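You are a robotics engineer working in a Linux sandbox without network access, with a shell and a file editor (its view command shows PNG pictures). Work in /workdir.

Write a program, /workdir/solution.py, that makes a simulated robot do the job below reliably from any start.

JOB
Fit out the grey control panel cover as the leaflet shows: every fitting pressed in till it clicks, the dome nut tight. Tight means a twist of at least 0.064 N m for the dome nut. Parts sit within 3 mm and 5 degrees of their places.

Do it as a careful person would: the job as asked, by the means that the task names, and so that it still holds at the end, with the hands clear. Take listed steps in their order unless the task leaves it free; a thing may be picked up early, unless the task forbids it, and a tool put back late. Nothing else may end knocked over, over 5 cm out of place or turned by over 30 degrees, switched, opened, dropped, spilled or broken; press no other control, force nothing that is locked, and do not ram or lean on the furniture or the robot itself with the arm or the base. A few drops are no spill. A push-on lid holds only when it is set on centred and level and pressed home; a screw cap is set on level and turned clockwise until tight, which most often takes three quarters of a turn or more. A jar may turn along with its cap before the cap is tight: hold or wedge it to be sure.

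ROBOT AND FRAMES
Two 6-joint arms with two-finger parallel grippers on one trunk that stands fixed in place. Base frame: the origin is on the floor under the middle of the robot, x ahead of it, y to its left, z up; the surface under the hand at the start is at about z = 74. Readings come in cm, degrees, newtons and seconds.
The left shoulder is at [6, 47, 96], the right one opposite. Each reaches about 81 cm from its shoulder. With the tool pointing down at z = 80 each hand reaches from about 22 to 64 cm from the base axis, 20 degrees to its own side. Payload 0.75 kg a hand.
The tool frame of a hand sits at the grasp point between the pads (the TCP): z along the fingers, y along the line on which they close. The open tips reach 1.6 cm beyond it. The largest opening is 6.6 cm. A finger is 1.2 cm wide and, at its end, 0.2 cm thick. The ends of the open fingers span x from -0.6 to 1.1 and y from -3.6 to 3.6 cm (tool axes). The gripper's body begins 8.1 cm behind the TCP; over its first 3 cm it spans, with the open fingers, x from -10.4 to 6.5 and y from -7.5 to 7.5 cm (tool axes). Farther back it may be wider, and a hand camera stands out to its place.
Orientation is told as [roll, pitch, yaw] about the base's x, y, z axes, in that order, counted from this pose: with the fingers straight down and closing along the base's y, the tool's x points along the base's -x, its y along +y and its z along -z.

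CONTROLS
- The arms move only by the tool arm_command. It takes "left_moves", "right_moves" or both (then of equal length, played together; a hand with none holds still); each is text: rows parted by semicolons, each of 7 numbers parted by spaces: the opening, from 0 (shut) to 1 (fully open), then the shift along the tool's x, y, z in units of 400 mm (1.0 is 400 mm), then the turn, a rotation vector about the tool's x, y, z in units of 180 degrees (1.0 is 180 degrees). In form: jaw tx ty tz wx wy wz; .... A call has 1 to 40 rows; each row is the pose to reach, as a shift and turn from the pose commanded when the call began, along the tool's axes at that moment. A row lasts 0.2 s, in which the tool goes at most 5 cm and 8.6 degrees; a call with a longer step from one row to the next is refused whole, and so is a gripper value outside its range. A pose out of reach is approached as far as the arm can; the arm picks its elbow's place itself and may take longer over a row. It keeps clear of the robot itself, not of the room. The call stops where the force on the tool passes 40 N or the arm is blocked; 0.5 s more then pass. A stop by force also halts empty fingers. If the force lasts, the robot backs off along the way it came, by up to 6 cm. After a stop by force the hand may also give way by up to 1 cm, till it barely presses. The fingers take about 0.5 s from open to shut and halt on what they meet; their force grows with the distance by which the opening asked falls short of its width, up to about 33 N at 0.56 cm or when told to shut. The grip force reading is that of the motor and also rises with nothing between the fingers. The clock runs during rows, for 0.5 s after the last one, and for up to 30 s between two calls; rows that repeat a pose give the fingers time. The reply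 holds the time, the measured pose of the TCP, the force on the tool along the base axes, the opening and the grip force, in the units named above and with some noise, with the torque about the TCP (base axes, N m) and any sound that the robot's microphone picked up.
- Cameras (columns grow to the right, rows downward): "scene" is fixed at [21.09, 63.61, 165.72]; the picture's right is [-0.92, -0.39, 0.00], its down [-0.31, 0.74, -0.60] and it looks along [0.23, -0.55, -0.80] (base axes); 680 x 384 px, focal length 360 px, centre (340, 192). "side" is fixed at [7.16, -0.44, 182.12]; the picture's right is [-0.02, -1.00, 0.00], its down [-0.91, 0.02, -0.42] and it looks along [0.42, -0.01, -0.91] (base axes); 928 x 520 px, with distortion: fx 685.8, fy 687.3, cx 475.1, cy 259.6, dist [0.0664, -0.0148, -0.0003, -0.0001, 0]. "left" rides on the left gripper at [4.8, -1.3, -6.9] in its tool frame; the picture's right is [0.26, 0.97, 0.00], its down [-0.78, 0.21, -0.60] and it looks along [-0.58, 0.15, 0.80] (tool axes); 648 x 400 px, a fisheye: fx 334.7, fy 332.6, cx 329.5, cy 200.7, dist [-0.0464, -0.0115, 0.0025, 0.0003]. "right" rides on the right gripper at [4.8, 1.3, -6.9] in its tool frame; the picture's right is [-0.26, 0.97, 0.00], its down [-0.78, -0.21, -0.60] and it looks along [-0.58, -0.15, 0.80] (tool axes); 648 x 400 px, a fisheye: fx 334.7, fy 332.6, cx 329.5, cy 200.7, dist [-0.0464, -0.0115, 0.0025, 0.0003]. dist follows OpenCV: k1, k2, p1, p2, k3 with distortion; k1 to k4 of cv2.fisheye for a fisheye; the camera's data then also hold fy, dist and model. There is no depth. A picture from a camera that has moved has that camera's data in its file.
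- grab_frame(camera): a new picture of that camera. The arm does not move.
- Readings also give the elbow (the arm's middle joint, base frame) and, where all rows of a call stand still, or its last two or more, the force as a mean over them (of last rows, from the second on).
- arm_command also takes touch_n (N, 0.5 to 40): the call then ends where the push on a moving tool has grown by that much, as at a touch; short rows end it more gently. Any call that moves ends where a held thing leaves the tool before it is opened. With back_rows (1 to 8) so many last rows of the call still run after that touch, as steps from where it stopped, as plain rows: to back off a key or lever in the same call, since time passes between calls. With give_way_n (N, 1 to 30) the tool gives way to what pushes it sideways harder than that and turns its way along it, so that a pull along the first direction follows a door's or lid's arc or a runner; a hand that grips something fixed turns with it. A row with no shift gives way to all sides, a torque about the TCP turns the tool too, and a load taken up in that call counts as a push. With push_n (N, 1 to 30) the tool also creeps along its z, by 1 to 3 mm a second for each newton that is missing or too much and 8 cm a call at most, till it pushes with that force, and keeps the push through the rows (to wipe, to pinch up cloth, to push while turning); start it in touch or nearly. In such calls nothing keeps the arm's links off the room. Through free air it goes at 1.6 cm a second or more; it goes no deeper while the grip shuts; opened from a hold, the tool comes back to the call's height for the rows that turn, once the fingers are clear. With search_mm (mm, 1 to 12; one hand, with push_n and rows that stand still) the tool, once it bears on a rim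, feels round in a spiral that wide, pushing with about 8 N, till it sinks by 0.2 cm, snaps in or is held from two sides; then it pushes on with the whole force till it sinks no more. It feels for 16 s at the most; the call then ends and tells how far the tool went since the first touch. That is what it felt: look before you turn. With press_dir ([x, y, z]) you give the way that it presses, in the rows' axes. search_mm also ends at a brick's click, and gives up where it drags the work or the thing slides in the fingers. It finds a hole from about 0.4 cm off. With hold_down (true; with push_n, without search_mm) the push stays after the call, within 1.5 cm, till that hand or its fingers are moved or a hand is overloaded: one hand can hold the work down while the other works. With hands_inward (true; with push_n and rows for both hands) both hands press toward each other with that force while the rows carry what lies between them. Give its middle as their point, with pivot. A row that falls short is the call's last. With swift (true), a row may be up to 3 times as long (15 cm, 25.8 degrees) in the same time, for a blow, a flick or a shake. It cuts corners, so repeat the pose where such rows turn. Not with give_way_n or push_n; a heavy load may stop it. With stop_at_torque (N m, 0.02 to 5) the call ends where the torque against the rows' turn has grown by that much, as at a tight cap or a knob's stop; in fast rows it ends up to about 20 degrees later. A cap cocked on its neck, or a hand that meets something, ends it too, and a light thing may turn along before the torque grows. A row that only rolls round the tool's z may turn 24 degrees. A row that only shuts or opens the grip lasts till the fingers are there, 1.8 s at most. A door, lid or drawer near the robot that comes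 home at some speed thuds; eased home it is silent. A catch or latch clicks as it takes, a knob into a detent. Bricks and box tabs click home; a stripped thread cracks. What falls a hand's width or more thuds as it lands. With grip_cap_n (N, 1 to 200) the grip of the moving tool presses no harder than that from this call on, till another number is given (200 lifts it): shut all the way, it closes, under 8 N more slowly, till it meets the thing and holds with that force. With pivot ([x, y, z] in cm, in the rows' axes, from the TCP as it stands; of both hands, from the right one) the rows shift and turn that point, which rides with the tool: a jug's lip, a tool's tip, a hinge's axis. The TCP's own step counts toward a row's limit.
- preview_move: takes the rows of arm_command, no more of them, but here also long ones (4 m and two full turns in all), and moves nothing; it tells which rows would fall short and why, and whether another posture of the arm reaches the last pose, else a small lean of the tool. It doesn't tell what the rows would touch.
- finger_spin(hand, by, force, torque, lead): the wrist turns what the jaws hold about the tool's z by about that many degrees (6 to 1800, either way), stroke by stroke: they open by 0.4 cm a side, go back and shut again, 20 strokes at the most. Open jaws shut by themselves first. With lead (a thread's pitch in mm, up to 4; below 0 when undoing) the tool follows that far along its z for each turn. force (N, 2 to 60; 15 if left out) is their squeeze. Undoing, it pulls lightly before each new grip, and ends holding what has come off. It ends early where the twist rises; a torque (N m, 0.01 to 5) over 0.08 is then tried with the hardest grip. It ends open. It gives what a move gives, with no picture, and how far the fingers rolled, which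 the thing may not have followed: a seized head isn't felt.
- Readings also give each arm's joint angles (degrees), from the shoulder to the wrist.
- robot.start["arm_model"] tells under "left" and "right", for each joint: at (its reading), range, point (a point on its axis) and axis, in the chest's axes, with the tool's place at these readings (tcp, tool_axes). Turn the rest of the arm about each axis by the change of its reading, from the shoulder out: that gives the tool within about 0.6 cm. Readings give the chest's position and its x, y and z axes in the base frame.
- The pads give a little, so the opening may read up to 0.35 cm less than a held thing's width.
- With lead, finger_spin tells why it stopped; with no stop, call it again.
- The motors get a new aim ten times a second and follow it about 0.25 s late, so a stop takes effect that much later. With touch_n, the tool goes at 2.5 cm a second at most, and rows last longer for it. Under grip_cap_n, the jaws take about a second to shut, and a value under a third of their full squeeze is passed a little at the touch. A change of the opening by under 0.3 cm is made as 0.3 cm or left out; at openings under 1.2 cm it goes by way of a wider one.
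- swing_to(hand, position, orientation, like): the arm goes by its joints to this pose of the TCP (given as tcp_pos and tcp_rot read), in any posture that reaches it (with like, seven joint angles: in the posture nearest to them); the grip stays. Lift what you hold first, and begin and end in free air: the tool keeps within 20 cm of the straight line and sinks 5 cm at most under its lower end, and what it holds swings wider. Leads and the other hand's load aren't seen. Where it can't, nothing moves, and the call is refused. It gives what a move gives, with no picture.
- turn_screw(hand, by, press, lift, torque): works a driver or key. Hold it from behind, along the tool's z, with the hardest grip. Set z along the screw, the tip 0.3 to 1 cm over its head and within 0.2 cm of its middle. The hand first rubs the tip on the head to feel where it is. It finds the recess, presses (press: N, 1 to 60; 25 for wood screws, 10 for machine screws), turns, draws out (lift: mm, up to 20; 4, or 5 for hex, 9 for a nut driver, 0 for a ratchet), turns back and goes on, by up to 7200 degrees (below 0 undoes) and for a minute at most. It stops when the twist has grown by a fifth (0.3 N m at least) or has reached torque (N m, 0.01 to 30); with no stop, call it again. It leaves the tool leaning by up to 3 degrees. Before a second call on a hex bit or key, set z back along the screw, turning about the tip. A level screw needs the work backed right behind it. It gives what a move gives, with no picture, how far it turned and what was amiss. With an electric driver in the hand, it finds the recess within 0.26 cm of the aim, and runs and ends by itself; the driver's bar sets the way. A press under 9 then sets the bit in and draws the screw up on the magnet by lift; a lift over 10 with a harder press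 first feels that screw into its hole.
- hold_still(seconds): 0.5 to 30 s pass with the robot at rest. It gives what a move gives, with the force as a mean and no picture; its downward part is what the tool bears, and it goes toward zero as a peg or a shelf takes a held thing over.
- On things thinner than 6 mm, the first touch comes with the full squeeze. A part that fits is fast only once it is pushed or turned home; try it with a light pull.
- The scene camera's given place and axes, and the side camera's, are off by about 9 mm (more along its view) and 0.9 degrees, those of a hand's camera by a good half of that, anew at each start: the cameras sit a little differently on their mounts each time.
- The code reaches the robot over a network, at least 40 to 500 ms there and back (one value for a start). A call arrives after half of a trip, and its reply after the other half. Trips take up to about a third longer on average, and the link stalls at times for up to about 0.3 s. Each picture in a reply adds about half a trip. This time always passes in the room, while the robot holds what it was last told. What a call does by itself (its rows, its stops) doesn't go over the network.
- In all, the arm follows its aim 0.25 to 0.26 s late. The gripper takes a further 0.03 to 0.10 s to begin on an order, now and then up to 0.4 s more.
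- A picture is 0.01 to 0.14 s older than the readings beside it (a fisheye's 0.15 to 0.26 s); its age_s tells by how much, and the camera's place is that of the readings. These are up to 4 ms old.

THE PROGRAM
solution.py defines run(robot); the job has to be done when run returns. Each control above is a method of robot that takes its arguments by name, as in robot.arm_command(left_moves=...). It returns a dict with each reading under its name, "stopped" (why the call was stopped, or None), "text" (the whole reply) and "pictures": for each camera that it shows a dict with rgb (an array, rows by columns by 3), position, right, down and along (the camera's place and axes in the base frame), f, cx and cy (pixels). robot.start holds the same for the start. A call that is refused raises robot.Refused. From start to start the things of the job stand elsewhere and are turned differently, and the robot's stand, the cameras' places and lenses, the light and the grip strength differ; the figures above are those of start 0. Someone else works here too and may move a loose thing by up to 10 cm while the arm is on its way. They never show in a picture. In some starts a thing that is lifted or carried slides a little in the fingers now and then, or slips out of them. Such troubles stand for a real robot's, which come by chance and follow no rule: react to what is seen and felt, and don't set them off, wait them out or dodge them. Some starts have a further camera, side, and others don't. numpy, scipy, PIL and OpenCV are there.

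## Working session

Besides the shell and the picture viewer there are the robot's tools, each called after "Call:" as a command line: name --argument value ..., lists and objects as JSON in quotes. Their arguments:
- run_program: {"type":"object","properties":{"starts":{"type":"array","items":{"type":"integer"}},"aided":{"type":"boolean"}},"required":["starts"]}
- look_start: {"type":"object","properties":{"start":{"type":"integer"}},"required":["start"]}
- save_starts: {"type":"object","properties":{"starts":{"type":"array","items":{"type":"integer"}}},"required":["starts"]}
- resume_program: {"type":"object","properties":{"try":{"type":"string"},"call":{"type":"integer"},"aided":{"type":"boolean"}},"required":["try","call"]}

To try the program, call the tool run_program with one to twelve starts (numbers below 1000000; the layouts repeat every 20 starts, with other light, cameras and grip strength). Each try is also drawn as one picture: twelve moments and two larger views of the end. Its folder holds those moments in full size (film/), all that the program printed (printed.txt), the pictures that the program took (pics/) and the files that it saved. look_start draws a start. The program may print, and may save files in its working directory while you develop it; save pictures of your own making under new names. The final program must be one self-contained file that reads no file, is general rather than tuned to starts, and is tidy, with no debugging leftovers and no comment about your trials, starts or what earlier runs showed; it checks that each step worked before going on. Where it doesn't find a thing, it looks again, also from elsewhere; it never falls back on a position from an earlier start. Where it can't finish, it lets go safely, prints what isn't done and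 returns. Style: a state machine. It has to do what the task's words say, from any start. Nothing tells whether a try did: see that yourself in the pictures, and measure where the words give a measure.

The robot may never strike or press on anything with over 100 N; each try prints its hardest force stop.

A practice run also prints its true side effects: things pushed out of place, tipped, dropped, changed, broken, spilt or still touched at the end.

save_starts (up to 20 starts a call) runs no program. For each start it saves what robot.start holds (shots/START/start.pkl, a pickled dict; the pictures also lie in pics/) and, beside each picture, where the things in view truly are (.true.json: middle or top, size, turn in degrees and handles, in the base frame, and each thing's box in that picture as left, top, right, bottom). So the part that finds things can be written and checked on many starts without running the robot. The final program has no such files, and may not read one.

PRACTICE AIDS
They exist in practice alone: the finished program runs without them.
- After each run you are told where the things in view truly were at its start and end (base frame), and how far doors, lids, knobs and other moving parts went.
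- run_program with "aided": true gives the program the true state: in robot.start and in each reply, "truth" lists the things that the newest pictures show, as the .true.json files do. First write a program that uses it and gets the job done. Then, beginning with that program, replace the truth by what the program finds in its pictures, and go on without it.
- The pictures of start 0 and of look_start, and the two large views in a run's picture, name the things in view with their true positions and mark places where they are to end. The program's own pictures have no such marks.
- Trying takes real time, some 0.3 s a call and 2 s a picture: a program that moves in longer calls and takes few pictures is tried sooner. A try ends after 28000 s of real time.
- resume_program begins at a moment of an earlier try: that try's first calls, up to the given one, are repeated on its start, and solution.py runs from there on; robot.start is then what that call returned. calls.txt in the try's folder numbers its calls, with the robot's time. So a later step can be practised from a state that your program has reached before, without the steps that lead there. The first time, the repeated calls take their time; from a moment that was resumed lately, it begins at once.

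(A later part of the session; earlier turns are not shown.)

```bash
cd /workdir && cat src/e_kit.py src/f_bench.py
```

```text
# ---------------------------------------------------------------- fittings

# Half sizes where the fingers take a fitting (one for a round one), its height, the length of its peg,
# and how far from its middle two fingertips can press on it.
Size = namedtuple("Size", "half height peg rim")
SIZES = {
    "rivet": Size((0.8,), 1.0, 1.3, 0.1), "grommet": Size((1.35,), 1.0, 0.9, 0.95),
    "collar": Size((2.2,), 0.9, 0.8, 1.55), "red lamp": Size((0.95,), 1.6, 1.2, 0.35),
    "yellow lamp": Size((0.95,), 1.6, 1.2, 0.35), "green lamp": Size((0.95,), 1.6, 1.2, 0.35),
    "stop button": Size((1.6,), 1.8, 1.3, 0.5), "key": Size((1.2, 1.6), 1.3, 1.35, 0.3),
    "gland": Size((1.3, 1.3), 1.9, 1.2, 0.55), "grille": Size((2.0, 2.8), 1.0, 1.0, 0.9),
    "bezel": Size((2.8, 4.5), 1.0, 1.0, 2.2), "window": Size((2.1, 3.75), 0.7, 1.35, 0.9),
    "nut": Size((1.25, 1.25), 1.8, 0.0, 0.0),
}
STANDS_ON = {"nut": "gland", "stop button": "collar", "window": "bezel"}
SEAT_HEIGHT = {"nut": 1.45, "stop button": 0.9, "window": 1.0}       # the nut's is at the start of its thread
TABLE, BOARD_TOP, COVER_TOP = 74.0, 76.2, 79.25
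TRUNK_EDGE = (18.0, 81.0)                    # x and z of the upper edge of the robot's front
OPEN_HAND = hand_points(5.6)
RELAY = (34.5, 2.0)                          # a free spot on the table that both hands reach
RIGHTING = (31.0, 3.0)                       # one where a hand can also lean far over
NUT_PERIOD = 45                              # the fingers sit square on the nut every so many degrees


class Fitting:
    def __init__(self, step, kind, board, pocket, hole):
        self.step, self.kind, self.size, self.looks = step, kind, SIZES[kind], LOOKS[kind]
        self.home = board, shift(*pocket)
        self.carrier, self.pose = self.home                  # what it is on, and where on that
        self.seat = shift(*hole, SEAT_HEIGHT.get(kind, 0.0))
        self.whole = (peg(kind, self.size.peg) if self.size.peg else []) + self.looks
        self.corners = np.vstack([patch.shapes[0] for patch in self.whole])
        self.core = np.array([0, 0, 0.6 * self.size.height])     # the middle of its head
        self.entry = self.size.peg or 0.4                    # how far above its seat it meets its counterpart
        self.round, self.small = len(self.size.half) == 1, max(self.size.half) < 2
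        self.play = 0.01 if self.round else 4.0              # doubt about its turn when it is loose
        self.done = self.strayed = False
        self.setbacks = self.pushes = 0
        self.sightings = []                                  # where it was taken to be each time it had strayed
        self.barred = []                                     # arm, heading and lean of grasps that were out of reach

    def resting(self, rotation):
        """Its pose on a floor at height zero when it is turned so."""
        return frame(rotation, (0, 0, -(self.corners @ rotation[2]).min()))

    def rests(self):
        """The ways in which it comes to rest: upright and, if it is small, on its side or on its head."""
        sides = {"key": [turn(1, 74), turn(1, 70) @ turn(2, 90)]}.get(self.kind, [turn(1, 92)])
        others = sides + [turn(1, 180)] if self.small else []
        return [self.resting(rotation) for rotation in [np.eye(3)] + others]

    def attitudes(self, yaw):
        """Rotations that cover the ways in which it may have landed. A large one stays near level and near a yaw."""
        spins = {"key": range(0, 180, 30), "gland": range(0, 90, 30)}.get(self.kind, [yaw])
        for tilt in range(0, 181, 30) if self.small else (0, 15, 30):
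            count = max(6, round(12 * math.sin(math.radians(tilt)))) if tilt % 180 else 1
            for way, spin in itertools.product(np.arange(count) * 360 / count, spins):
                yield turn(2, way) @ turn(1, tilt) @ turn(2, spin - way)


def upright(pose):
    return tilt_of(pose) < 50


def lying(pose):
    return 50 <= tilt_of(pose) < 130


# The hand's heading and lean in the fitting's frame, where its tips are, how wide the thing is there, a cost.
Grasp = namedtuple("Grasp", "heading lean tip width cost")
SQUARE = ((0, 1), (90, 0), (180, 1), (270, 0))           # headings square to a fitting, and the axis that they span


def grasps(part):
    """The ways to take an upright fitting. A round one may be turned at will."""
    half = part.size.half
    for lean in range(-35, 41, 5):
        height = 0.2 + 0.5 * abs(math.sin(math.radians(lean))) + (0.35 if part.kind == "stop button" else 0.0)
        if part.kind == "collar":
            for heading in range(0, 360, 10):
                yield Grasp(heading, lean, (0, 0, height), 2 * half[0], 0.0)
        elif part.round:
            yield Grasp(0, lean, (0, 0, height), 2 * half[0], 0.0)
        elif part.kind == "nut":
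            for heading in np.arange(NUT_PERIOD / 2, 360, NUT_PERIOD) if lean == 0 else ():
                yield Grasp(heading, 0, turn(2, heading) @ (FINGERTIP[0], 0, 0.3), 2 * half[1], 0.0)
        elif part.kind == "bezel":
            for (heading, ahead), end in itertools.product(((0, 1), (180, -1)), (1, -1)):
                yield Grasp(heading, lean, (ahead * lean / 75, end * 3.835, height), 1.29, 0.0)
        elif part.kind == "window":
            for heading, along in itertools.product((90, 270), (0, 1.3, -1.3, 2.4, -2.4)):
                yield Grasp(heading, lean, (0, along, height), 2 * half[0], along ** 2 / 3)
        else:
            for heading, across in SQUARE:
                yield Grasp(heading, lean, (0, 0, height), 2 * half[across], 0.3 * half[across])


def side_grasps(part):
    """The ways to take a fitting that has fallen over."""
    half, middle = (part.size.half * 2)[:2], np.array([0, 0, 1.0 if part.kind in STANDS_ON else 0.55])
    for (heading, across), lean in itertools.product(SQUARE, range(48, 313, 4)):
        for depth, cost in ((0.25, 0.0), (0.0, 4.0)):
            tip = middle - depth * (turn(2, heading) @ turn(1, -lean))[:, 2]
            yield Grasp(heading, lean, tip, 2 * half[across], cost)


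def hand_on(pose, grasp):
    return pose @ leaning(grasp.heading, grasp.lean, grasp.tip)


def strain(side, pose):
    """How awkward a tool pose is for an arm; infinite beyond its reach."""
    q, reach = backward(side, pose), stretch(side, pose)
    from_trunk = (apply(pose, OPEN_HAND)[:, ::2] - TRUNK_EDGE).max(1).min()
    if reach > 59.6 or from_trunk < 0.4 or q[4] < 12 or abs(q[5]) > 163 or abs(q[3]) > 110:
        return math.inf
    outward, lever, _ = turn(2, -q[0]) @ pose[:3, 2] * HAND
    lean = math.degrees(math.acos(-pose[2, 2]))
    return ((max(reach - 55, 0) / 2) ** 2 + (max(25 - q[4], 0) / 8) ** 2 + (lever / 5) ** 2 + (lean / 20) ** 2
            + (min(outward, 0) / 3) ** 2 + max(4 - from_trunk, 0) ** 2)


def turns(part, pose):
    """The turns about its own axis with which a fitting may be given a pose."""
    if lying(pose):
        period = {"gland": 90, "key": 180}.get(part.kind, 360)
    else:
        periods = {"gland": 90 if part.strayed else 360, "nut": 10, "collar": 360}
        period = periods.get(part.kind, 10 if part.round else 360)
    return [level(0, 0, 0, yaw) for yaw in range(0, 360, period)]


Plan = namedtuple("Plan", "cost side grasp source target")


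def plan_move(part, sides, source, target, free):
    """The easiest arm and grasp to take a fitting from one pose to another. `free` tells whether
    the hand has room. `source` and `target` of the plan are the turns to give those poses."""
    def holds(side, grasp, pose, choices):
        hands = [hand_on(pose @ choice, grasp) for choice in choices]
        return [(cost + (10 * hand[2, 1]) ** 2 / 3, backward(side, hand)[5], choice)
                for hand, choice in zip(hands, choices)
                if hand[2, 2] < -0.5 and (cost := strain(side, hand)) < 30 and free(pose, hand, grasp.width)]

    best = Plan(math.inf, None, None, None, None)
    for side, grasp in itertools.product(sides, grasps(part) if upright(source) else side_grasps(part)):
        if (side, grasp.heading, grasp.lean) in part.barred:
            continue
        starts = holds(side, grasp, source, turns(part, source) if part.round else [np.eye(4)])
        ends = holds(side, grasp, target, turns(part, target)) if starts else []
        squint = (min(grasp.lean + 15, 0) / 7) ** 2          # the camera looks on too flatly
        for first, second in itertools.product(starts, ends):
            cost = grasp.cost + squint + first[0] + second[0] + (abs(first[1] - second[1]) + abs(first[1])) / 200
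            if cost < best.cost:
                best = Plan(cost, side, grasp, first[2], second[2])
    return best


def plan_route(part, sides, source, seat, free):
    """The first move on a fitting's easiest way to its seat, and where on the table that move
    ends (None: at the seat). It stops there to change hands, or to be stood up step by step."""
    plan, relay = Plan(math.inf, None, None, None, None), None
    standing, *fallen = (shift(z=TABLE) @ rest for rest in part.rests())
    if upright(source):
        plan = plan_move(part, sides, source, seat, free)
        near = plan.cost <= 9 or plan.side is not None and math.dist(source[:2, 3], RELAY) <= 3
        places = [] if near else [(*RELAY, 0, yaw) for yaw in range(-60, 61, 15)]
    else:
        places = [(RIGHTING[0], RIGHTING[1] + aside, 0, yaw) for aside in (0, -8, 8) for yaw in (0, 90, -90, 180)]
    for stop in (level(*place) @ standing for place in places if place[3] == 0 or not part.round):
        first = plan_move(part, sides, source, stop, free)
        if first.side is not None:
            total = 4 + 0.4 * first.cost + plan_move(part, sides, stop, seat, free).cost
            total += max(abs(yaw_of(stop)) - 30, 0) / 5 * upright(source)
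            if total < plan.cost:
                plan, relay = first._replace(cost=total), stop
    if plan.side is None and not upright(source):
        stops = [level(*RIGHTING, 0, yaw) @ rest for rest in fallen[:-1] for yaw in (90, -90)]
        plan, relay = min(((plan_move(part, sides, source, stop, free), stop) for stop in stops),
                          key=lambda route: route[0].cost)
    return plan, relay


def plan_push(part, sides, seat):
    """The easiest arm and grasp to press on a fitting with both fingertips."""
    best = Plan(math.inf, None, None, np.eye(4), np.eye(4))
    for side, heading, lean in itertools.product(sides, range(0, 360, 10), range(-35, 36, 5)):
        width = 2 * part.size.rim / (max(abs(math.sin(math.radians(heading))), 0.1) if part.kind == "bezel" else 1)
        low_corner = turn(2, heading)[:, 0] * 0.5 * math.copysign(min(abs(lean) / 10, 1), lean)
        grasp = Grasp(heading, lean, low_corner + (0, 0, part.size.height + 0.5 * abs(math.sin(math.radians(lean)))),
                      max(width - 0.2, 0.0), 0.0)
        hand = hand_on(seat, grasp)
        cost = strain(side, hand) + (max(stretch(side, hand) - 53, 0) / 2) ** 2 + abs(backward(side, hand)[5]) / 60
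        if width < 6.0 and cost < best.cost:
            best = best._replace(cost=cost, side=side, grasp=grasp)
    return best
# --------------------------------------------------------------- the bench

OUTWARD = {"left": 1, "right": -1}


def relief(boxes, margin=0.0):
    """The height of the table with level boxes on it, each widened by a margin, as a function of points."""
    poses, halves = np.array([pose for pose, _ in boxes]), np.array([half for _, half in boxes]) + margin

    def heights(points):
        local = np.einsum("bnk,bkj->bnj", points[:, :2] - poses[:, None, :2, 3], poses[:, :2, :2])
        return np.where((np.abs(local) < halves[:, None]).all(2), poses[:, 2, 3, None], TABLE).max(0)
    return heights


class View:
    """A picture from the camera of a hand at rest, with that hand's fingers masked."""

    def __init__(self, robot, arm):
        arm.send([arm.aim])
        self.picture = Picture(robot.grab_frame(camera=arm.side)["pictures"][arm.side])
        self.arm, self.hand = arm, arm.pose
        self.masks = [] if arm.mount is None else silhouettes(self.picture, fingers(arm.opening), arm.mount, 3)

    @property
    def camera(self):
        return self.hand @ inverse(self.arm.mount)

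    def hide(self, held):
        """Masks the fitting in the hand as well."""
        self.masks += silhouettes(self.picture, held.whole, self.arm.mount @ held.pose, 3)

    def match(self, part, pose, pivot, spread, reaches=(6, 4, 3, 2)):
        """Fits a fitting, whatever lies behind it. Returns its pose, and about 1 if its outline and hues agree."""
        to_camera = inverse(self.camera)
        motion, _, drawing = fit(self.picture, [(part.whole, to_camera @ pose)], [0], to_camera @ pivot, spread,
                                 self.masks, reaches=reaches, coarse=True, alone=True)
        self.drawing = drawing  # dev
        return self.camera @ motion @ to_camera @ pose, drawing.score + 0.7 * (drawing.hue_match() - 0.7)


class Bench:
    """What is known of the work: where the boards, the cover and the fittings are."""

    def __init__(self, robot):
        self.robot, self.survey = robot, Survey()
        self.arms = {side: Arm(robot, side, self.survey) for side in ("left", "right")}
        self.parts = [Fitting(*entry) for entry in KIT]
        self.found = set()                   # the boards and the cover, once they have been seen

    def on(self, carrier):
        return [part for part in self.parts if part.carrier == carrier]

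    def under(self, part):
        """The fitting that another one is seated on."""
        return next(other for other in self.parts if other.kind == STANDS_ON[part.kind])

    def place(self, carrier):
        return np.eye(4) if carrier == "table" else self.survey.place(carrier)

    def where(self, part):
        return self.place(part.carrier) @ part.pose

    def put(self, part, carrier, pose):
        part.carrier, part.pose = carrier, inverse(self.place(carrier)) @ pose

    def bodies(self, carrier, eye):
        """A board or the cover and the fittings on it, the farthest from the eye first."""
        base = BOARDS.get(carrier) or [Patch([COVER], "cover", 0.2 if eye[2] > 18 else 0.0)] + [
            patch for part in self.parts if part.kind not in STANDS_ON for patch in placed(hole(part.kind), part.seat)]
        parts = sorted(self.on(carrier), key=lambda p: (p.pose[2, 3] > 0.5, -math.dist(p.pose[:2, 3], eye[:2])))
        return [(base, np.eye(4))] + [(part.looks, part.pose) for part in parts], parts

    def calibrate(self, view):
        """Finds how the camera sits on its hand from the outlines of the fingers."""
        arm, best = view.arm, (0.0, None)
        given = inverse(view.picture.pose) @ arm.reading
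        for depth in (0.0, 0.8, -0.8, 1.6, -1.6):
            guess = shift(z=depth) @ given
            motion, _, drawing = fit(view.picture, [(fingers(arm.opening), guess)], [0], np.eye(4),
                                     (0.4, 0.4, 0.6, 0.4, 0.4, 0.4), reaches=(14, 10, 7, 5, 3, 2), coarse=True)
            best = max(best, (drawing.score, motion @ guess), key=lambda entry: entry[0])
            if best[0] > 0.85:
                break
        if best[0] > 0.7:
            arm.mount = best[1]
            view.masks = silhouettes(view.picture, fingers(arm.opening), arm.mount, 3)
        return best[0] > 0.7

    def search(self, view, carrier):
        """Seeks a board or the cover anywhere in a view. Returns its pose, or None."""
        if carrier == "cover":
            height, x, y, yaws = COVER_TOP, (30, 72), (-25, 35), range(-20, 21, 5)
        else:
            height, x, y, yaws = BOARD_TOP, (20, 90), sorted((0, 70 * OUTWARD[carrier])), range(-60, 61, 5)
        patches = [patch for body, pose in self.bodies(carrier, np.zeros(3))[0] for patch in placed(body, pose)]
        top = TopView(view.picture, view.camera, height, view.masks, 0.4, x, y)
        for x, y, yaw, _ in itertools.islice(top.find(patches, yaws), 2):
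            pose = self.measure(view, carrier, level(x, y, height, yaw))
            if pose is not None:
                return pose
        return None

    def measure(self, view, carrier, guess=None, focus=None):
        """The pose of a board or the cover as this view shows it, or None.
        The survey learns from it. A guess stands for a thing that is not yet known."""
        arm, to_camera = view.arm, inverse(view.camera)
        if guess is None:
            pose, spread = self.place(carrier), 1.5 * self.survey.spread(arm, carrier)
            pivot = shift(*apply(view.hand, FINGERTIP))
        else:
            pose, spread = guess, np.array([1.0, 1.0, 1.2, 3.0, 3.0, 3.0])
            pivot = shift(*apply(guess, (-7, 6 * OUTWARD[carrier], 0) if carrier in BOARDS else (0, 0, 0)))
        bodies, _ = self.bodies(carrier, apply(inverse(pose), view.camera[:3, 3]))
        bodies = [(patches, to_camera @ pose @ own) for patches, own in bodies]
        focus, fits = None if focus is None else apply(to_camera @ pose, focus), []
        for spread in (spread, np.maximum(2 * spread, (0.6, 0.6, 0.6, 1.5, 1.5, 1.5))):
            fits.append(fit(view.picture, bodies, range(len(bodies)), to_camera @ pivot, spread, view.masks,
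                            coarse=spread[:3].max() > 0.3, focus=focus))
            if fits[-1][2].score > 0.6:
                break
        motion, covariance, drawing = max(fits, key=lambda result: result[2].score)
        view.drawing = drawing  # dev
        if drawing.score < (0.48 if guess is None else 0.55):
            return None
        seen = inverse(arm.mount) @ motion @ to_camera @ pose
        if guess is not None:
            self.survey.locate(carrier, (*guess[:3, 3], yaw_of(guess)), (5.0, 5.0, 0.3, 10.0))
            arms = np.cross(pivot[:3, 3] - apply(view.hand, FINGERTIP), np.eye(3)).T * math.pi / 180
            carry = np.block([[np.eye(3), arms], [np.zeros((3, 3)), np.eye(3)]])
            covariance = carry @ covariance @ carry.T
        self.survey.loosen(carrier, 0.04)
        view.surprise = self.survey.surprise(arm, carrier, seen, covariance)  # dev
        if self.survey.surprise(arm, carrier, seen, covariance) > 6:
            self.survey.loosen(carrier, 2.0)
            if drawing.score < 0.6 or self.survey.surprise(arm, carrier, seen, covariance) > 6:
                return None
        self.survey.update(arm, carrier, seen, covariance)
        self.found.add(carrier)
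        view.hand = arm.pose
        return view.hand @ seen

    def measure_around(self, view, part):
        """Measures what a fitting is on without that fitting, which may be out of place."""
        masks = view.masks
        view.masks = masks + silhouettes(view.picture, part.looks, inverse(view.camera) @ self.where(part), 12)
        pose = self.measure(view, part.carrier)
        view.masks = masks
        return pose

    def refine(self, view, part, base, spread):
        """Fits one fitting alone, on a board or the cover whose pose is known.
        Returns its pose and how well it matched."""
        to_camera = inverse(view.camera)
        bodies, parts = self.bodies(part.carrier, apply(inverse(base), view.camera[:3, 3]))
        bodies = [(patches, to_camera @ base @ own) for patches, own in bodies]
        index = 1 + parts.index(part)
        motion, _, drawing = fit(view.picture, bodies, [index], bodies[index][1], spread, view.masks,
                                 reaches=(6, 4, 3, 2), coarse=spread[0] > 0.15)
        view.drawing = drawing  # dev
        return view.camera @ motion @ bodies[index][1], drawing.score

    def still_on(self, view, part, carrier):
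        """Whether a missed fitting is in its place after all, on a board that may have been moved."""
        base = self.measure(view, carrier)
        if base is None:
            base = self.search(view, carrier)
        part.carrier = carrier
        if base is None or self.refine(view, part, base, (0.1, 0.1, 0.01, 0.1, 0.1, part.play))[1] < 0.5:
            part.carrier = None
        return part.carrier is not None

    def loose(self, view, part, pose, askew=False):
        """Fits a fitting that is in no pocket or hole, allowing if asked for it resting `askew`.
        Returns its pose and how well it matched."""
        pivot = level(*pose[:3, 3], yaw_of(pose))
        roll, play = (0.1 if part.round else 9.0, 6.0) if lying(pose) else (9.0, part.play)
        plain = view.match(part, pose, pivot, (0.4, 0.4, 0.02, 0.1, 0.1, play))
        if not askew or plain[1] > 0.9:
            return plain
        tipped = view.match(part, pose, pivot, (0.5, 0.5, 0.6, roll, 9.0, play))
        return tipped if tipped[1] > plain[1] + 0.1 else plain

    def in_hand(self, view, part):
        """The pose of the held fitting in the hand, allowing for it having slid or tipped if need be."""
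        mount, best, most = view.arm.mount, part.pose, 0.3
        for spread in ((0.12, 0.03, 0.07, 0.5, 2.5, 0.5), (0.35, 0.05, 0.35, 1.0, 12.0, 1.0)):
            motion, _, drawing = fit(view.picture, [(part.whole, mount @ part.pose)], [0], mount @ shift(*FINGERTIP),
                                     spread, view.masks, reaches=(6, 4, 3, 2), coarse=True, alone=True)
            note("held %.2f" % drawing.score, to_twist(shift(*-FINGERTIP) @ inverse(mount) @ motion @ mount @ shift(*FINGERTIP)))  # dev
            if drawing.score > most:
                best, most = inverse(mount) @ motion @ mount @ part.pose, drawing.score + 0.1
                view.drawing = drawing  # dev
            if drawing.score > 0.8:
                break
        return best

    def blocks(self):
        """The boards, the cover, its fixture and the leaflet as boxes: the top face's middle, and its half sizes."""
        boards = [(self.place(side) @ shift(-7.51, 6.0 * OUTWARD[side]), (12.18, 10.48)) for side in BOARDS]
        cover = self.place("cover")
        return boards + [(cover, (10.27, 17.3)), (cover @ shift(z=BOARD_TOP - COVER_TOP), (12.8, 19.8)),
                         (cover @ shift(27.0, 0.0, 20.0), (8.0, 20.0))]

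    def room(self, part, gap):
        """A test of whether a hand, opened by a gap beyond a width, keeps clear of everything but the
        fitting at a pose. Its pocket always leaves room, and its seat has only the leaflet in the way."""
        floor = relief(self.blocks() + [(self.where(other) @ shift(z=other.size.height), (other.size.half * 2)[:2])
                                        for other in self.parts if other is not part and other.carrier in self.found])

        leaflet, seat = relief(self.blocks()[-1:]), self.place("cover") @ part.seat

        def free(pose, hand, width):
            if not part.strayed and pose[2, 3] > BOARD_TOP - 0.5:
                return True
            points = apply(hand, hand_points(min(width + gap, FULL_OPENING)))
            return (points[:, 2] > (leaflet if np.array_equal(pose, seat) else floor)(points)).all()
        return free

    def hovering(self, part, pose):
        """How far a stray fitting at a pose is above resting on anything; negative where it is sunk in."""
        points, play = apply(pose, part.corners), np.where(part.corners[:, 2:] < -0.05, 0.4, 0.0)
        borne = np.ones(len(points), bool)
        for other in self.parts:
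            for carrier, place in (other.home, ("cover", other.seat)):
                if other.carrier != carrier and other.kind in HOLES:             # an empty pocket or hole
                    local = apply(inverse(self.place(carrier) @ place), points)[:, :2]
                    borne &= (np.abs(local) > HOLES[other.kind][:, :2].max(0) + play).any(1)
        least, most = (points[:, 2] - relief(self.blocks(), margin)(points) for margin in (0.5, -0.5))
        return np.clip(0.0, least.min(), most[borne].min()) if borne.any() else math.inf

    def attitude(self, views, part, sightings):
        """The pose of a stray fitting from its rough poses in two views, and how well it matches."""
        def match(view, pose, spread, reaches=(6, 4, 3, 2)):
            return view.match(part, pose, shift(*apply(pose, part.core)), spread, reaches)

        def centred(rotation, poses):
            core = crossing([(view.camera[:3, 3], apply(pose, part.core)) for view, pose in zip(views, poses)])
            return frame(rotation, core - rotation @ part.core)

        def merit(result):
            pose, score = result
            return score - 0.25 * np.clip(abs(self.hovering(part, pose)) - 0.3, 0, 1.2) - tilt_of(pose) / 6000

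        rough = [match(views[0], centred(rotation, sightings), (0.25, 0.25, 0.05, 8, 8, 8), (4, 2))
                 for rotation in part.attitudes(yaw_of(sightings[1]))]
        fine = []
        for pose, _ in sorted(rough, key=lambda result: -result[1] - merit(result))[:12]:
            second, _ = match(views[1], pose, (0.25, 0.25, 0.05, 4, 4, 4))
            first, _ = match(views[0], second, (0.25, 0.25, 0.05, 0.1, 0.1, 0.1))
            pose = centred(second[:3, :3], (first, second))
            fine.append((pose, np.mean([match(view, pose, (0.04,) * 6, (2,))[1] for view in views])))
        note("attitudes", " ".join("%.0f:%.2f(%.1f)" % (tilt_of(p), s, self.hovering(part, p)) for p, s in sorted(fine, key=merit)[:-5:-1]))  # dev
        pose, score = max(fine, key=merit)
        match(views[1], pose, (0.01,) * 6)  # dev
        if lying(pose) and (part.round or part.kind == "nut"):           # give it a level y axis
            pose[:3, :3] = turn(2, math.degrees(math.atan2(pose[1, 2], pose[0, 2]))) @ turn(1, tilt_of(pose))
        return shift(z=-np.clip(self.hovering(part, pose), -0.5, 0.3)) @ pose, merit((pose, score))

    def spot(self, view, part, last, distance):
        """Seeks a stray fitting within a distance of its last pose, at rest on the table, a board or the cover.
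        Returns its pose, or None."""
        to_camera, masks, floor = inverse(view.camera), list(view.masks), relief(self.blocks())
        for other in self.parts:
            if other is not part and other.carrier in self.found:
                masks += silhouettes(view.picture, other.looks, to_camera @ self.where(other), 2)
        faces = [patch if len(patch.shapes) > 1 else patch._replace(colour=patch.colour.split()[0])
                 for patch in part.whole if patch.trust > 0]
        best, most = None, 0.5
        sunk = [(BOARD_TOP, np.eye(4)), (COVER_TOP, np.eye(4))]          # in a pocket or hole
        for height, rest in [*itertools.product((TABLE, BOARD_TOP, COVER_TOP), part.rests()), *sunk]:
            yaws = range(0, 360, 10) if lying(rest) else [0] if part.round else range(-90, 90, 10)
            top = TopView(view.picture, view.camera, height + apply(rest, (0, 0, 0.8 * part.size.height))[2], masks,
                          0.15, *(last[:2, 3:] + np.array([-1, 1]) * (distance + 5)))
            places = (place for place in itertools.islice(top.find(placed(faces, rest), yaws, 7.0, 0.7), 12)
                      if math.dist(place[:2], last[:2, 3]) < distance and abs(floor(np.array([place]))[0] - height) < 1)
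            for x, y, yaw, likeness in itertools.islice(places, 3):
                pose, score = self.loose(view, part, level(x, y, height, yaw) @ rest, askew=True)
                merit = score + 0.5 * likeness - 0.004 * math.dist((x, y), last[:2, 3]) - tilt_of(rest) / 1200
                merit -= 0.12 * sum(math.dist((x, y), earlier) < 1.0 for earlier in part.sightings)
                if merit > 0.6: note("spot", pose[:3, 3], "%.0f %.2f %.2f %.2f" % (tilt_of(pose), likeness, score, merit))  # dev
                if merit > most:
                    best, most = pose, merit
                    view.best = view.drawing  # dev
        return best
```

```bash
cd /workdir && sed -n 1,340p src/g_job.py
```

```text
# ----------------------------------------------------------------- the job

HANDLE = {"left": (-7.0, 4.0), "right": (-7.0, -4.5)}    # an empty pocket near a board's middle
VIEWPOINTS = {                               # for each arm, over its board and over the cover
    "left": {"left": ((46, 33), (52, 38), (38, 28)), "cover": ((42, 10), (38, 4), (44, 18))},
    "right": {"right": ((46, -23), (52, -30), (38, -25)), "cover": ((42, -8), (36, -4), (44, -14))},
}
REVIEWPOINTS = ((50, 12), (43, 4), (55, 20))         # over the finished cover, toward the arm's own side
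LOOKOUTS = ((8, 0), (0, 0), (6, 10), (6, -10), (18, 0), (-8, 0))         # toward the shoulder and aside from a loss
PRESSED_BY_FINGERTIPS = ("grommet", "bezel", "window")   # too soft or too stiff to press home in the grip
LIGHT_GRIP = {"grommet": 6, "nut": 11}       # N: the one squashes, the other must not lever on the gland
GAPS = (1.4, 0.7, -0.5)                      # room for the open fingers; with the last, they nudge a fitting aside
MOST_PECKS, MOST_SETBACKS = 36, 8
ROLL, ROLL_RANGE = np.eye(6)[5], 162.0       # the last joint, and how far it is turned either way
NUT_RUN, NUT_PITCH = 1020.0, 0.15            # the nut runs freely for at least so many degrees; cm a turn
TIGHT = 0.18                                 # N m: the twist that is asked for, and the wrist's friction on top


def likeliest_hole(misses):
    """Where to try next, as an offset from the place where the hole was seen."""
    grid = np.mgrid[-0.6:0.601:0.025, -0.6:0.601:0.025]
    belief = (1 + (grid ** 2).sum(0) / 0.15 ** 2) ** -2
    for miss in misses:
        belief *= 1 - 0.9 * np.exp(-(((grid - miss[:, None, None]) ** 2).sum(0) / 0.1 ** 2) ** 2)
    return grid.reshape(2, -1)[:, cv2.GaussianBlur(belief, (0, 0), 3.0).argmax()]


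def outward_from(side, point):
    """The level direction from a shoulder to a point."""
    direction = (point - SHOULDER[side]) * (1, 1, 0)
    return direction / np.linalg.norm(direction)


def facing_out(side, point, lean=0.0):
    """A hand's pose with its fingertips at a point and its camera looking away from the shoulder."""
    return leaning(math.degrees(math.atan2(*(SHOULDER[side] - point)[1::-1])), lean, point)


class Job:
    """The state machine. Each state is a method that returns the next state."""

    def __init__(self, robot):
        self.robot, self.bench = robot, Bench(robot)
        self.arm = self.bench.arms["left"]
        self.part = self.plan = None         # the fitting in work, and how it is to be moved
        self.source = self.seat = None       # its pose before and after the move
        self.relay = None                    # where it is to stand on the table first
        self.gap = GAPS[0]
        self.dragged = {}                    # how far boards have been drawn nearer
        self.pecks, self.misses, self.drift = 0, [], np.zeros(2)         # of the search for its hole
        self.turned = 0.0                    # how far the nut has been screwed on

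    # Helpers.

    def use(self, side):
        """Takes up work with one arm, with the other out of its way."""
        self.arm = self.bench.arms[side]
        self.park("left" if side == "right" else "right")
        return self.arm

    def park(self, side):
        arm, outward = self.bench.arms[side], OUTWARD[side]
        if outward * arm.tip[1] < 22:
            arm.travel(leaning(180 - 15 * outward, 0, (40, 36 * outward, 90)))

    def find(self, carrier):
        """Seeks a board or the cover from one viewpoint after another."""
        arm, bench = self.arm, self.bench
        for x, y in VIEWPOINTS[arm.side].get(carrier, ()):
            arm.travel(leaning(180, -5, (x, y, 101)))
            view = View(self.robot, arm)
            if arm.mount is None and not bench.calibrate(view):
                note("not calibrated")  # dev
                continue
            for held in bench.on("hand"):
                view.hide(held)
            pose = bench.measure(view, carrier) if carrier in bench.found else None
            if pose is None:
                pose = bench.search(view, carrier)
            sketch(view, carrier)  # dev
            note("find", carrier, "%.2f" % view.drawing.score, bench.survey.state[12:])  # dev
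            if pose is not None:
                return True
        return False

    def look(self, carrier):
        """A view of a board or the cover, and its pose (None if it isn't made out)."""
        view = View(self.robot, self.arm)
        pose = self.bench.measure(view, carrier)
        sketch(view, carrier)  # dev
        note(carrier, "%.2f" % view.drawing.score, "surprise %.1f" % getattr(view, "surprise", -1))  # dev
        return view, pose

    def sight(self):
        """The pose of the fitting under the hand, or None if it isn't there."""
        part = self.part
        if part.carrier == "table":
            view = View(self.robot, self.arm)
            pose, score = self.bench.loose(view, part, part.pose)
        else:
            view, base = self.look(part.carrier)
            if base is None:
                return None
            doubt = 0.3 if part.setbacks else 0.1
            pose, score = self.bench.refine(view, part, base, (doubt, doubt, 0.01, 0.1, 0.1, 5 * doubt * part.play))
        sketch(view, "part")  # dev
        note("part %.2f" % score, "off", to_twist(inverse(self.bench.where(part)) @ pose))  # dev
        return pose if score > 0.3 else None

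    def overlook(self, pose, height, back, aside):
        """A view of a place from a height, so far toward the shoulder and aside; None if the arm can't get there."""
        arm, point = self.arm, np.r_[pose[:2, 3], height]
        outward = outward_from(arm.side, point)
        for more, lean in ((0, 0), (3, -12), (6, -24), (10, -30), (-4, 0)):
            hand = facing_out(arm.side, point - (back + more) * outward + aside * np.cross(outward, (0, 0, 1)), lean)
            if strain(arm.side, hand) < math.inf:
                arm.travel(hand)
                view = View(self.robot, arm)
                for carrier in (arm.side, "cover"):
                    self.bench.measure(view, carrier)
                return view
        return None

    def pinpoint(self, pose):
        """Takes two closer looks at what may be the stray fitting, and notes how it lies where they meet."""
        bench, part, views, sightings = self.bench, self.part, [], []
        for aside in (4, -4):
            view = self.overlook(pose, CRUISE, 0, aside)
            pose = view and bench.spot(view, part, pose, 3.0)
            if view: view.drawing = getattr(view, "best", view.drawing); sketch(view, "near")  # dev
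            if pose is None:
                return False
            views.append(view)
            sightings.append(pose)
        pose, score = bench.attitude(views, part, sightings)
        sketch(view, "attitude")  # dev
        note("RESULT stray", pose[:3, 3], "tilt %.0f score %.2f" % (tilt_of(pose), score), "moved", (pose - sightings[1])[:3, 3])  # dev
        part.sightings.append(pose[:2, 3])
        if score < 0.4:
            return False
        bench.put(part, "table", pose)
        board, pocket = part.home
        part.strayed = tilt_of(pose) > 6 or math.dist(pose[:3, 3], (bench.place(board) @ pocket)[:3, 3]) > 0.7
        return True

    def holding(self):
        return 0.4 * self.plan.grasp.width < self.arm.opening < self.plan.grasp.width + 0.6

    def raised(self, height):
        """The hand's pose with the held fitting so high above its seat."""
        return shift(z=height) @ self.seat @ inverse(self.part.pose)

    def peeking(self):
        """A pose above the seat from which the camera sees the hole past the held fitting."""
        height = self.part.entry + 1.9
        hand = self.raised(height)
        aside = max(self.part.size.half) + 0.3 - height * math.tan(math.radians(30 - self.plan.grasp.lean))
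        return shift(*(-np.clip(aside, 0.0, 1.5) * hand[:2, 0])) @ hand

    def free_spot(self):
        """Where on the table the held fitting is most easily stood."""
        spots = [level(RELAY[0], RELAY[1] + aside, TABLE + self.part.size.peg, yaw)
                 for aside in (0, -6, 6) for yaw in range(-90, 91, 15)]
        return min(spots, key=lambda spot: abs(yaw_of(spot)) / 10 + abs(spot[1, 3] - RELAY[1]) / 2
                   + strain(self.arm.side, spot @ self.plan.target @ inverse(self.part.pose)))

    def offset(self):
        """The twist from the seat to the held fitting, in the base's axes."""
        at = shift(*self.seat[:3, 3])
        return to_twist(inverse(at) @ self.arm.pose @ self.part.pose @ inverse(self.seat) @ at)

    def snapped(self):
        return self.arm.sounds[-1:] == ["snap"]

    def popped(self):
        return self.arm.sounds[-1:] == ["pop"]

    def bear_down(self, most):
        """Pushes straight down, harder and harder, until a snap is heard."""
        arm, rest, force = self.arm, self.arm.aim, 0
        while not self.snapped() and force < most:
            harder = force + (6 if force else 12)
            forces = np.r_[np.linspace(force, harder, 4)[1:], harder]
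            force = harder
            if arm.send([rest + arm.yielding((0, 0, -f)) for f in forces])["stopped"]:
                return
            note("force", force, arm.tip, arm.force)  # dev
        if force:
            arm.send([rest + arm.yielding((0, 0, -force / 2)), rest, rest])

    def let_go(self, clearance):
        """Stops pushing, opens the fingers by a clearance and draws them up."""
        arm = self.arm
        arm.lean(1.0)
        arm.grip(arm.opening + clearance)
        arm.move(shift(z=self.part.size.height + self.part.size.peg + 1.0) @ arm.pose)

    def slide_board(self, side, by):
        """Draws a board along with the shut fingertips in an empty pocket."""
        arm = self.use(side)

        def hand(height):
            poses = [facing_out(side, apply(board, (*HANDLE[side], height)), lean) for lean in (0, -10, -20)]
            return next((pose for pose in poses if stretch(side, pose) < 56.5), poses[-1])

        arm.jaw = 0.0
        for _ in range(2):
            board = self.bench.place(side)
            arm.travel(hand(1.5))
            board = self.look(side)[1]
            if board is not None or not self.find(side):
                break
        if board is None:
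            return False
        arm.move(hand(0.5), 0.5)
        arm.reach(hand(-0.65))
        note("hooked", arm.tip - apply(hand(-0.65), FINGERTIP), arm.force)  # dev
        before = arm.tip
        arm.reach(shift(*by) @ hand(-0.65), 0.4)
        note("drawn", arm.tip - before, "for", by, arm.force)  # dev
        arm.lean(0.0)
        moved = (arm.tip - before) * (1, 1, 0)
        arm.move(shift(z=5.0) @ arm.pose)
        self.bench.survey.locate(side, (*(board[:3, 3] + moved), yaw_of(board)), (0.7, 0.7, 0.05, 4.0))
        return self.look(side)[1] is not None or self.find(side)

    def peck(self):
        """Sets the peg down lightly on the likeliest place of the hole, always from the
        same side so that the joints' friction acts alike. Returns how deep it went."""
        arm, peg, aside = self.arm, self.part.entry, likeliest_hole(self.misses)
        outward = outward_from(arm.side, self.seat[:3, 3])
        back = -0.35 * outward + 0.25 * np.cross(outward, (0, 0, 1))
        path = [shift(z=max(peg + 0.6 - self.offset()[2], 0.0)) @ arm.pose]
        heights = (0.9, 0.9, 0.7, 0.5, 0.35, 0.2, 0.05, -0.1, -0.25)
        for share, height in itertools.zip_longest((1, 1, 0.4), heights, fillvalue=0):
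            path.append(shift(*(np.r_[aside - self.drift, 0] + share * back)) @ self.raised(peg + height))
        arm.follow([arm.joints_for(pose) for pose in path], push=4.0)
        landed = self.offset()
        note("peck", aside, "landed", landed, "depth %.2f" % (peg - landed[2]), "Fz %.0f" % arm.force[2])  # dev
        self.drift += 0.4 * np.clip(landed[:2] - aside, -0.2, 0.2)
        self.misses.append(landed[:2])
        self.pecks += 1
        return peg - landed[2]

    # States.

    def survey(self):
        """Finds both boards and the cover."""
        for side, carrier in (("right", "right"), ("right", "cover"), ("left", "cover"), ("left", "left")):
            self.use(side)
            if not self.find(carrier) and carrier != "cover":
                return self.finish
        ready = "cover" in self.bench.found and all(arm.mount is not None for arm in self.bench.arms.values())
        return self.choose if ready else self.finish

    def choose(self):
        """Picks the next fitting in the leaflet's order, and the hand and grasp for it.
        The nut comes first in its step, as the gland may need pressing in again under it."""
        bench = self.bench
        waiting = [part for part in bench.parts if not part.done]
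        if not waiting:
            return self.review
        part = self.part = min(waiting, key=lambda p: (
            p.step, p.kind != "nut", p is not self.part, p.carrier != self.arm.side))
        if part.setbacks > MOST_SETBACKS:
            return self.give_up
        source, seat = bench.where(part), bench.place("cover") @ part.seat
        for self.gap in GAPS if part.strayed else GAPS[:1]:
            self.plan, self.relay = plan_route(part, bench.arms, source, seat, bench.room(part, self.gap))
            if self.plan.side is not None:
                break
        note("PLAN", part.kind, self.plan.side, "%.1f" % self.plan.cost, self.plan.grasp, "relay" if self.relay is not None else "", self.gap)  # dev
        far = self.plan.side is None or (part.carrier not in self.dragged and stretch(
            self.plan.side, hand_on(source @ self.plan.source, self.plan.grasp)) > 58)
        if far and part.carrier in BOARDS and part.step > 4:
            return self.draw_nearer
        if self.plan.side is None:
            return self.seek if part.strayed else self.give_up
        self.use(self.plan.side)
        return self.approach

    def draw_nearer(self):
        """Brings a board's far pockets within easy reach."""
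        side, place = self.part.carrier, self.bench.where(self.part)[:3, 3]
        distance = np.clip(math.dist(place[:2], SHOULDER[side][:2]) - 56.0, 2.0, 10.0)
        by = -distance * outward_from(side, apply(self.bench.place(side), (*HANDLE[side], 0)))
        if side in self.dragged:
            self.part.setbacks += 3
        self.dragged[side] = self.dragged.get(side, 0.0) + by
        return self.choose if self.slide_board(side, by) else self.give_up

    def approach(self):
        """Brings the open fingers down around the fitting, by sight."""
        part, arm, plan = self.part, self.arm, self.plan
        arm.jaw = min(plan.grasp.width + max(self.gap, 0.7), FULL_OPENING)
        above = shift(z=part.size.height + 1.0)
        arm.travel(above @ hand_on(self.bench.where(part) @ plan.source, plan.grasp))
        for _ in range(3):
            self.source = self.sight()
            if self.source is None:
                return self.seek
            goal = hand_on(self.source @ plan.source, plan.grasp)
            miss = to_twist(inverse(shift(*arm.tip)) @ arm.pose @ inverse(above @ goal) @ shift(*arm.tip))
            note("miss", miss)  # dev
            if np.abs(miss[:3]).max() < 0.6 and np.abs(miss[3:]).max() < 2.5:
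                break
            arm.move(above @ goal, 0.5)
        if np.hypot(*miss[:2]) > 0.25:
            arm.move(shift(z=-0.6) @ above @ goal)
        arm.settle(goal, 0.15, 0.13, 3)
        note("down", arm.tip - apply(goal, FINGERTIP))  # dev
        return self.rethink if arm.short and math.dist(arm.tip, apply(goal, FINGERTIP)) > 0.4 else self.grasp

    def rethink(self):
        """Rules out a grasp that the arm can't reach after all."""
        print(f"The {self.part.kind} can't be reached that way; trying another grasp.")
        self.part.barred.append((self.plan.side, self.plan.grasp.heading, self.plan.grasp.lean))
        self.part.setbacks += 1
        return self.choose

    def seek(self):
        """Looks from higher up for a fitting that isn't where it was thought to be."""
        bench, part, arm = self.bench, self.part, self.arm
        carrier, last = part.carrier, arm.pose @ part.pose if part.carrier == "hand" else bench.where(part)
        note("RESULT seek", part.kind, carrier, last[:3, 3])  # dev
        print(f"The {part.kind} isn't {'in the hand' if carrier == 'hand' else 'where it was'}; looking for it.")
        part.carrier, part.setbacks, arm.jaw = None, part.setbacks + 1, FULL_OPENING
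        for back, aside in LOOKOUTS:
            view = self.overlook(last, 92.0, back, aside)
            if view is None:
                continue
            if carrier in BOARDS and bench.still_on(view, part, carrier):
                return self.choose
            pose = bench.spot(view, part, last, 25.0)
            view.drawing = getattr(view, "best", view.drawing); sketch(view, "far")  # dev
            if pose is not None and self.pinpoint(pose):
                return self.choose
        return self.give_up

    def grasp(self):
```

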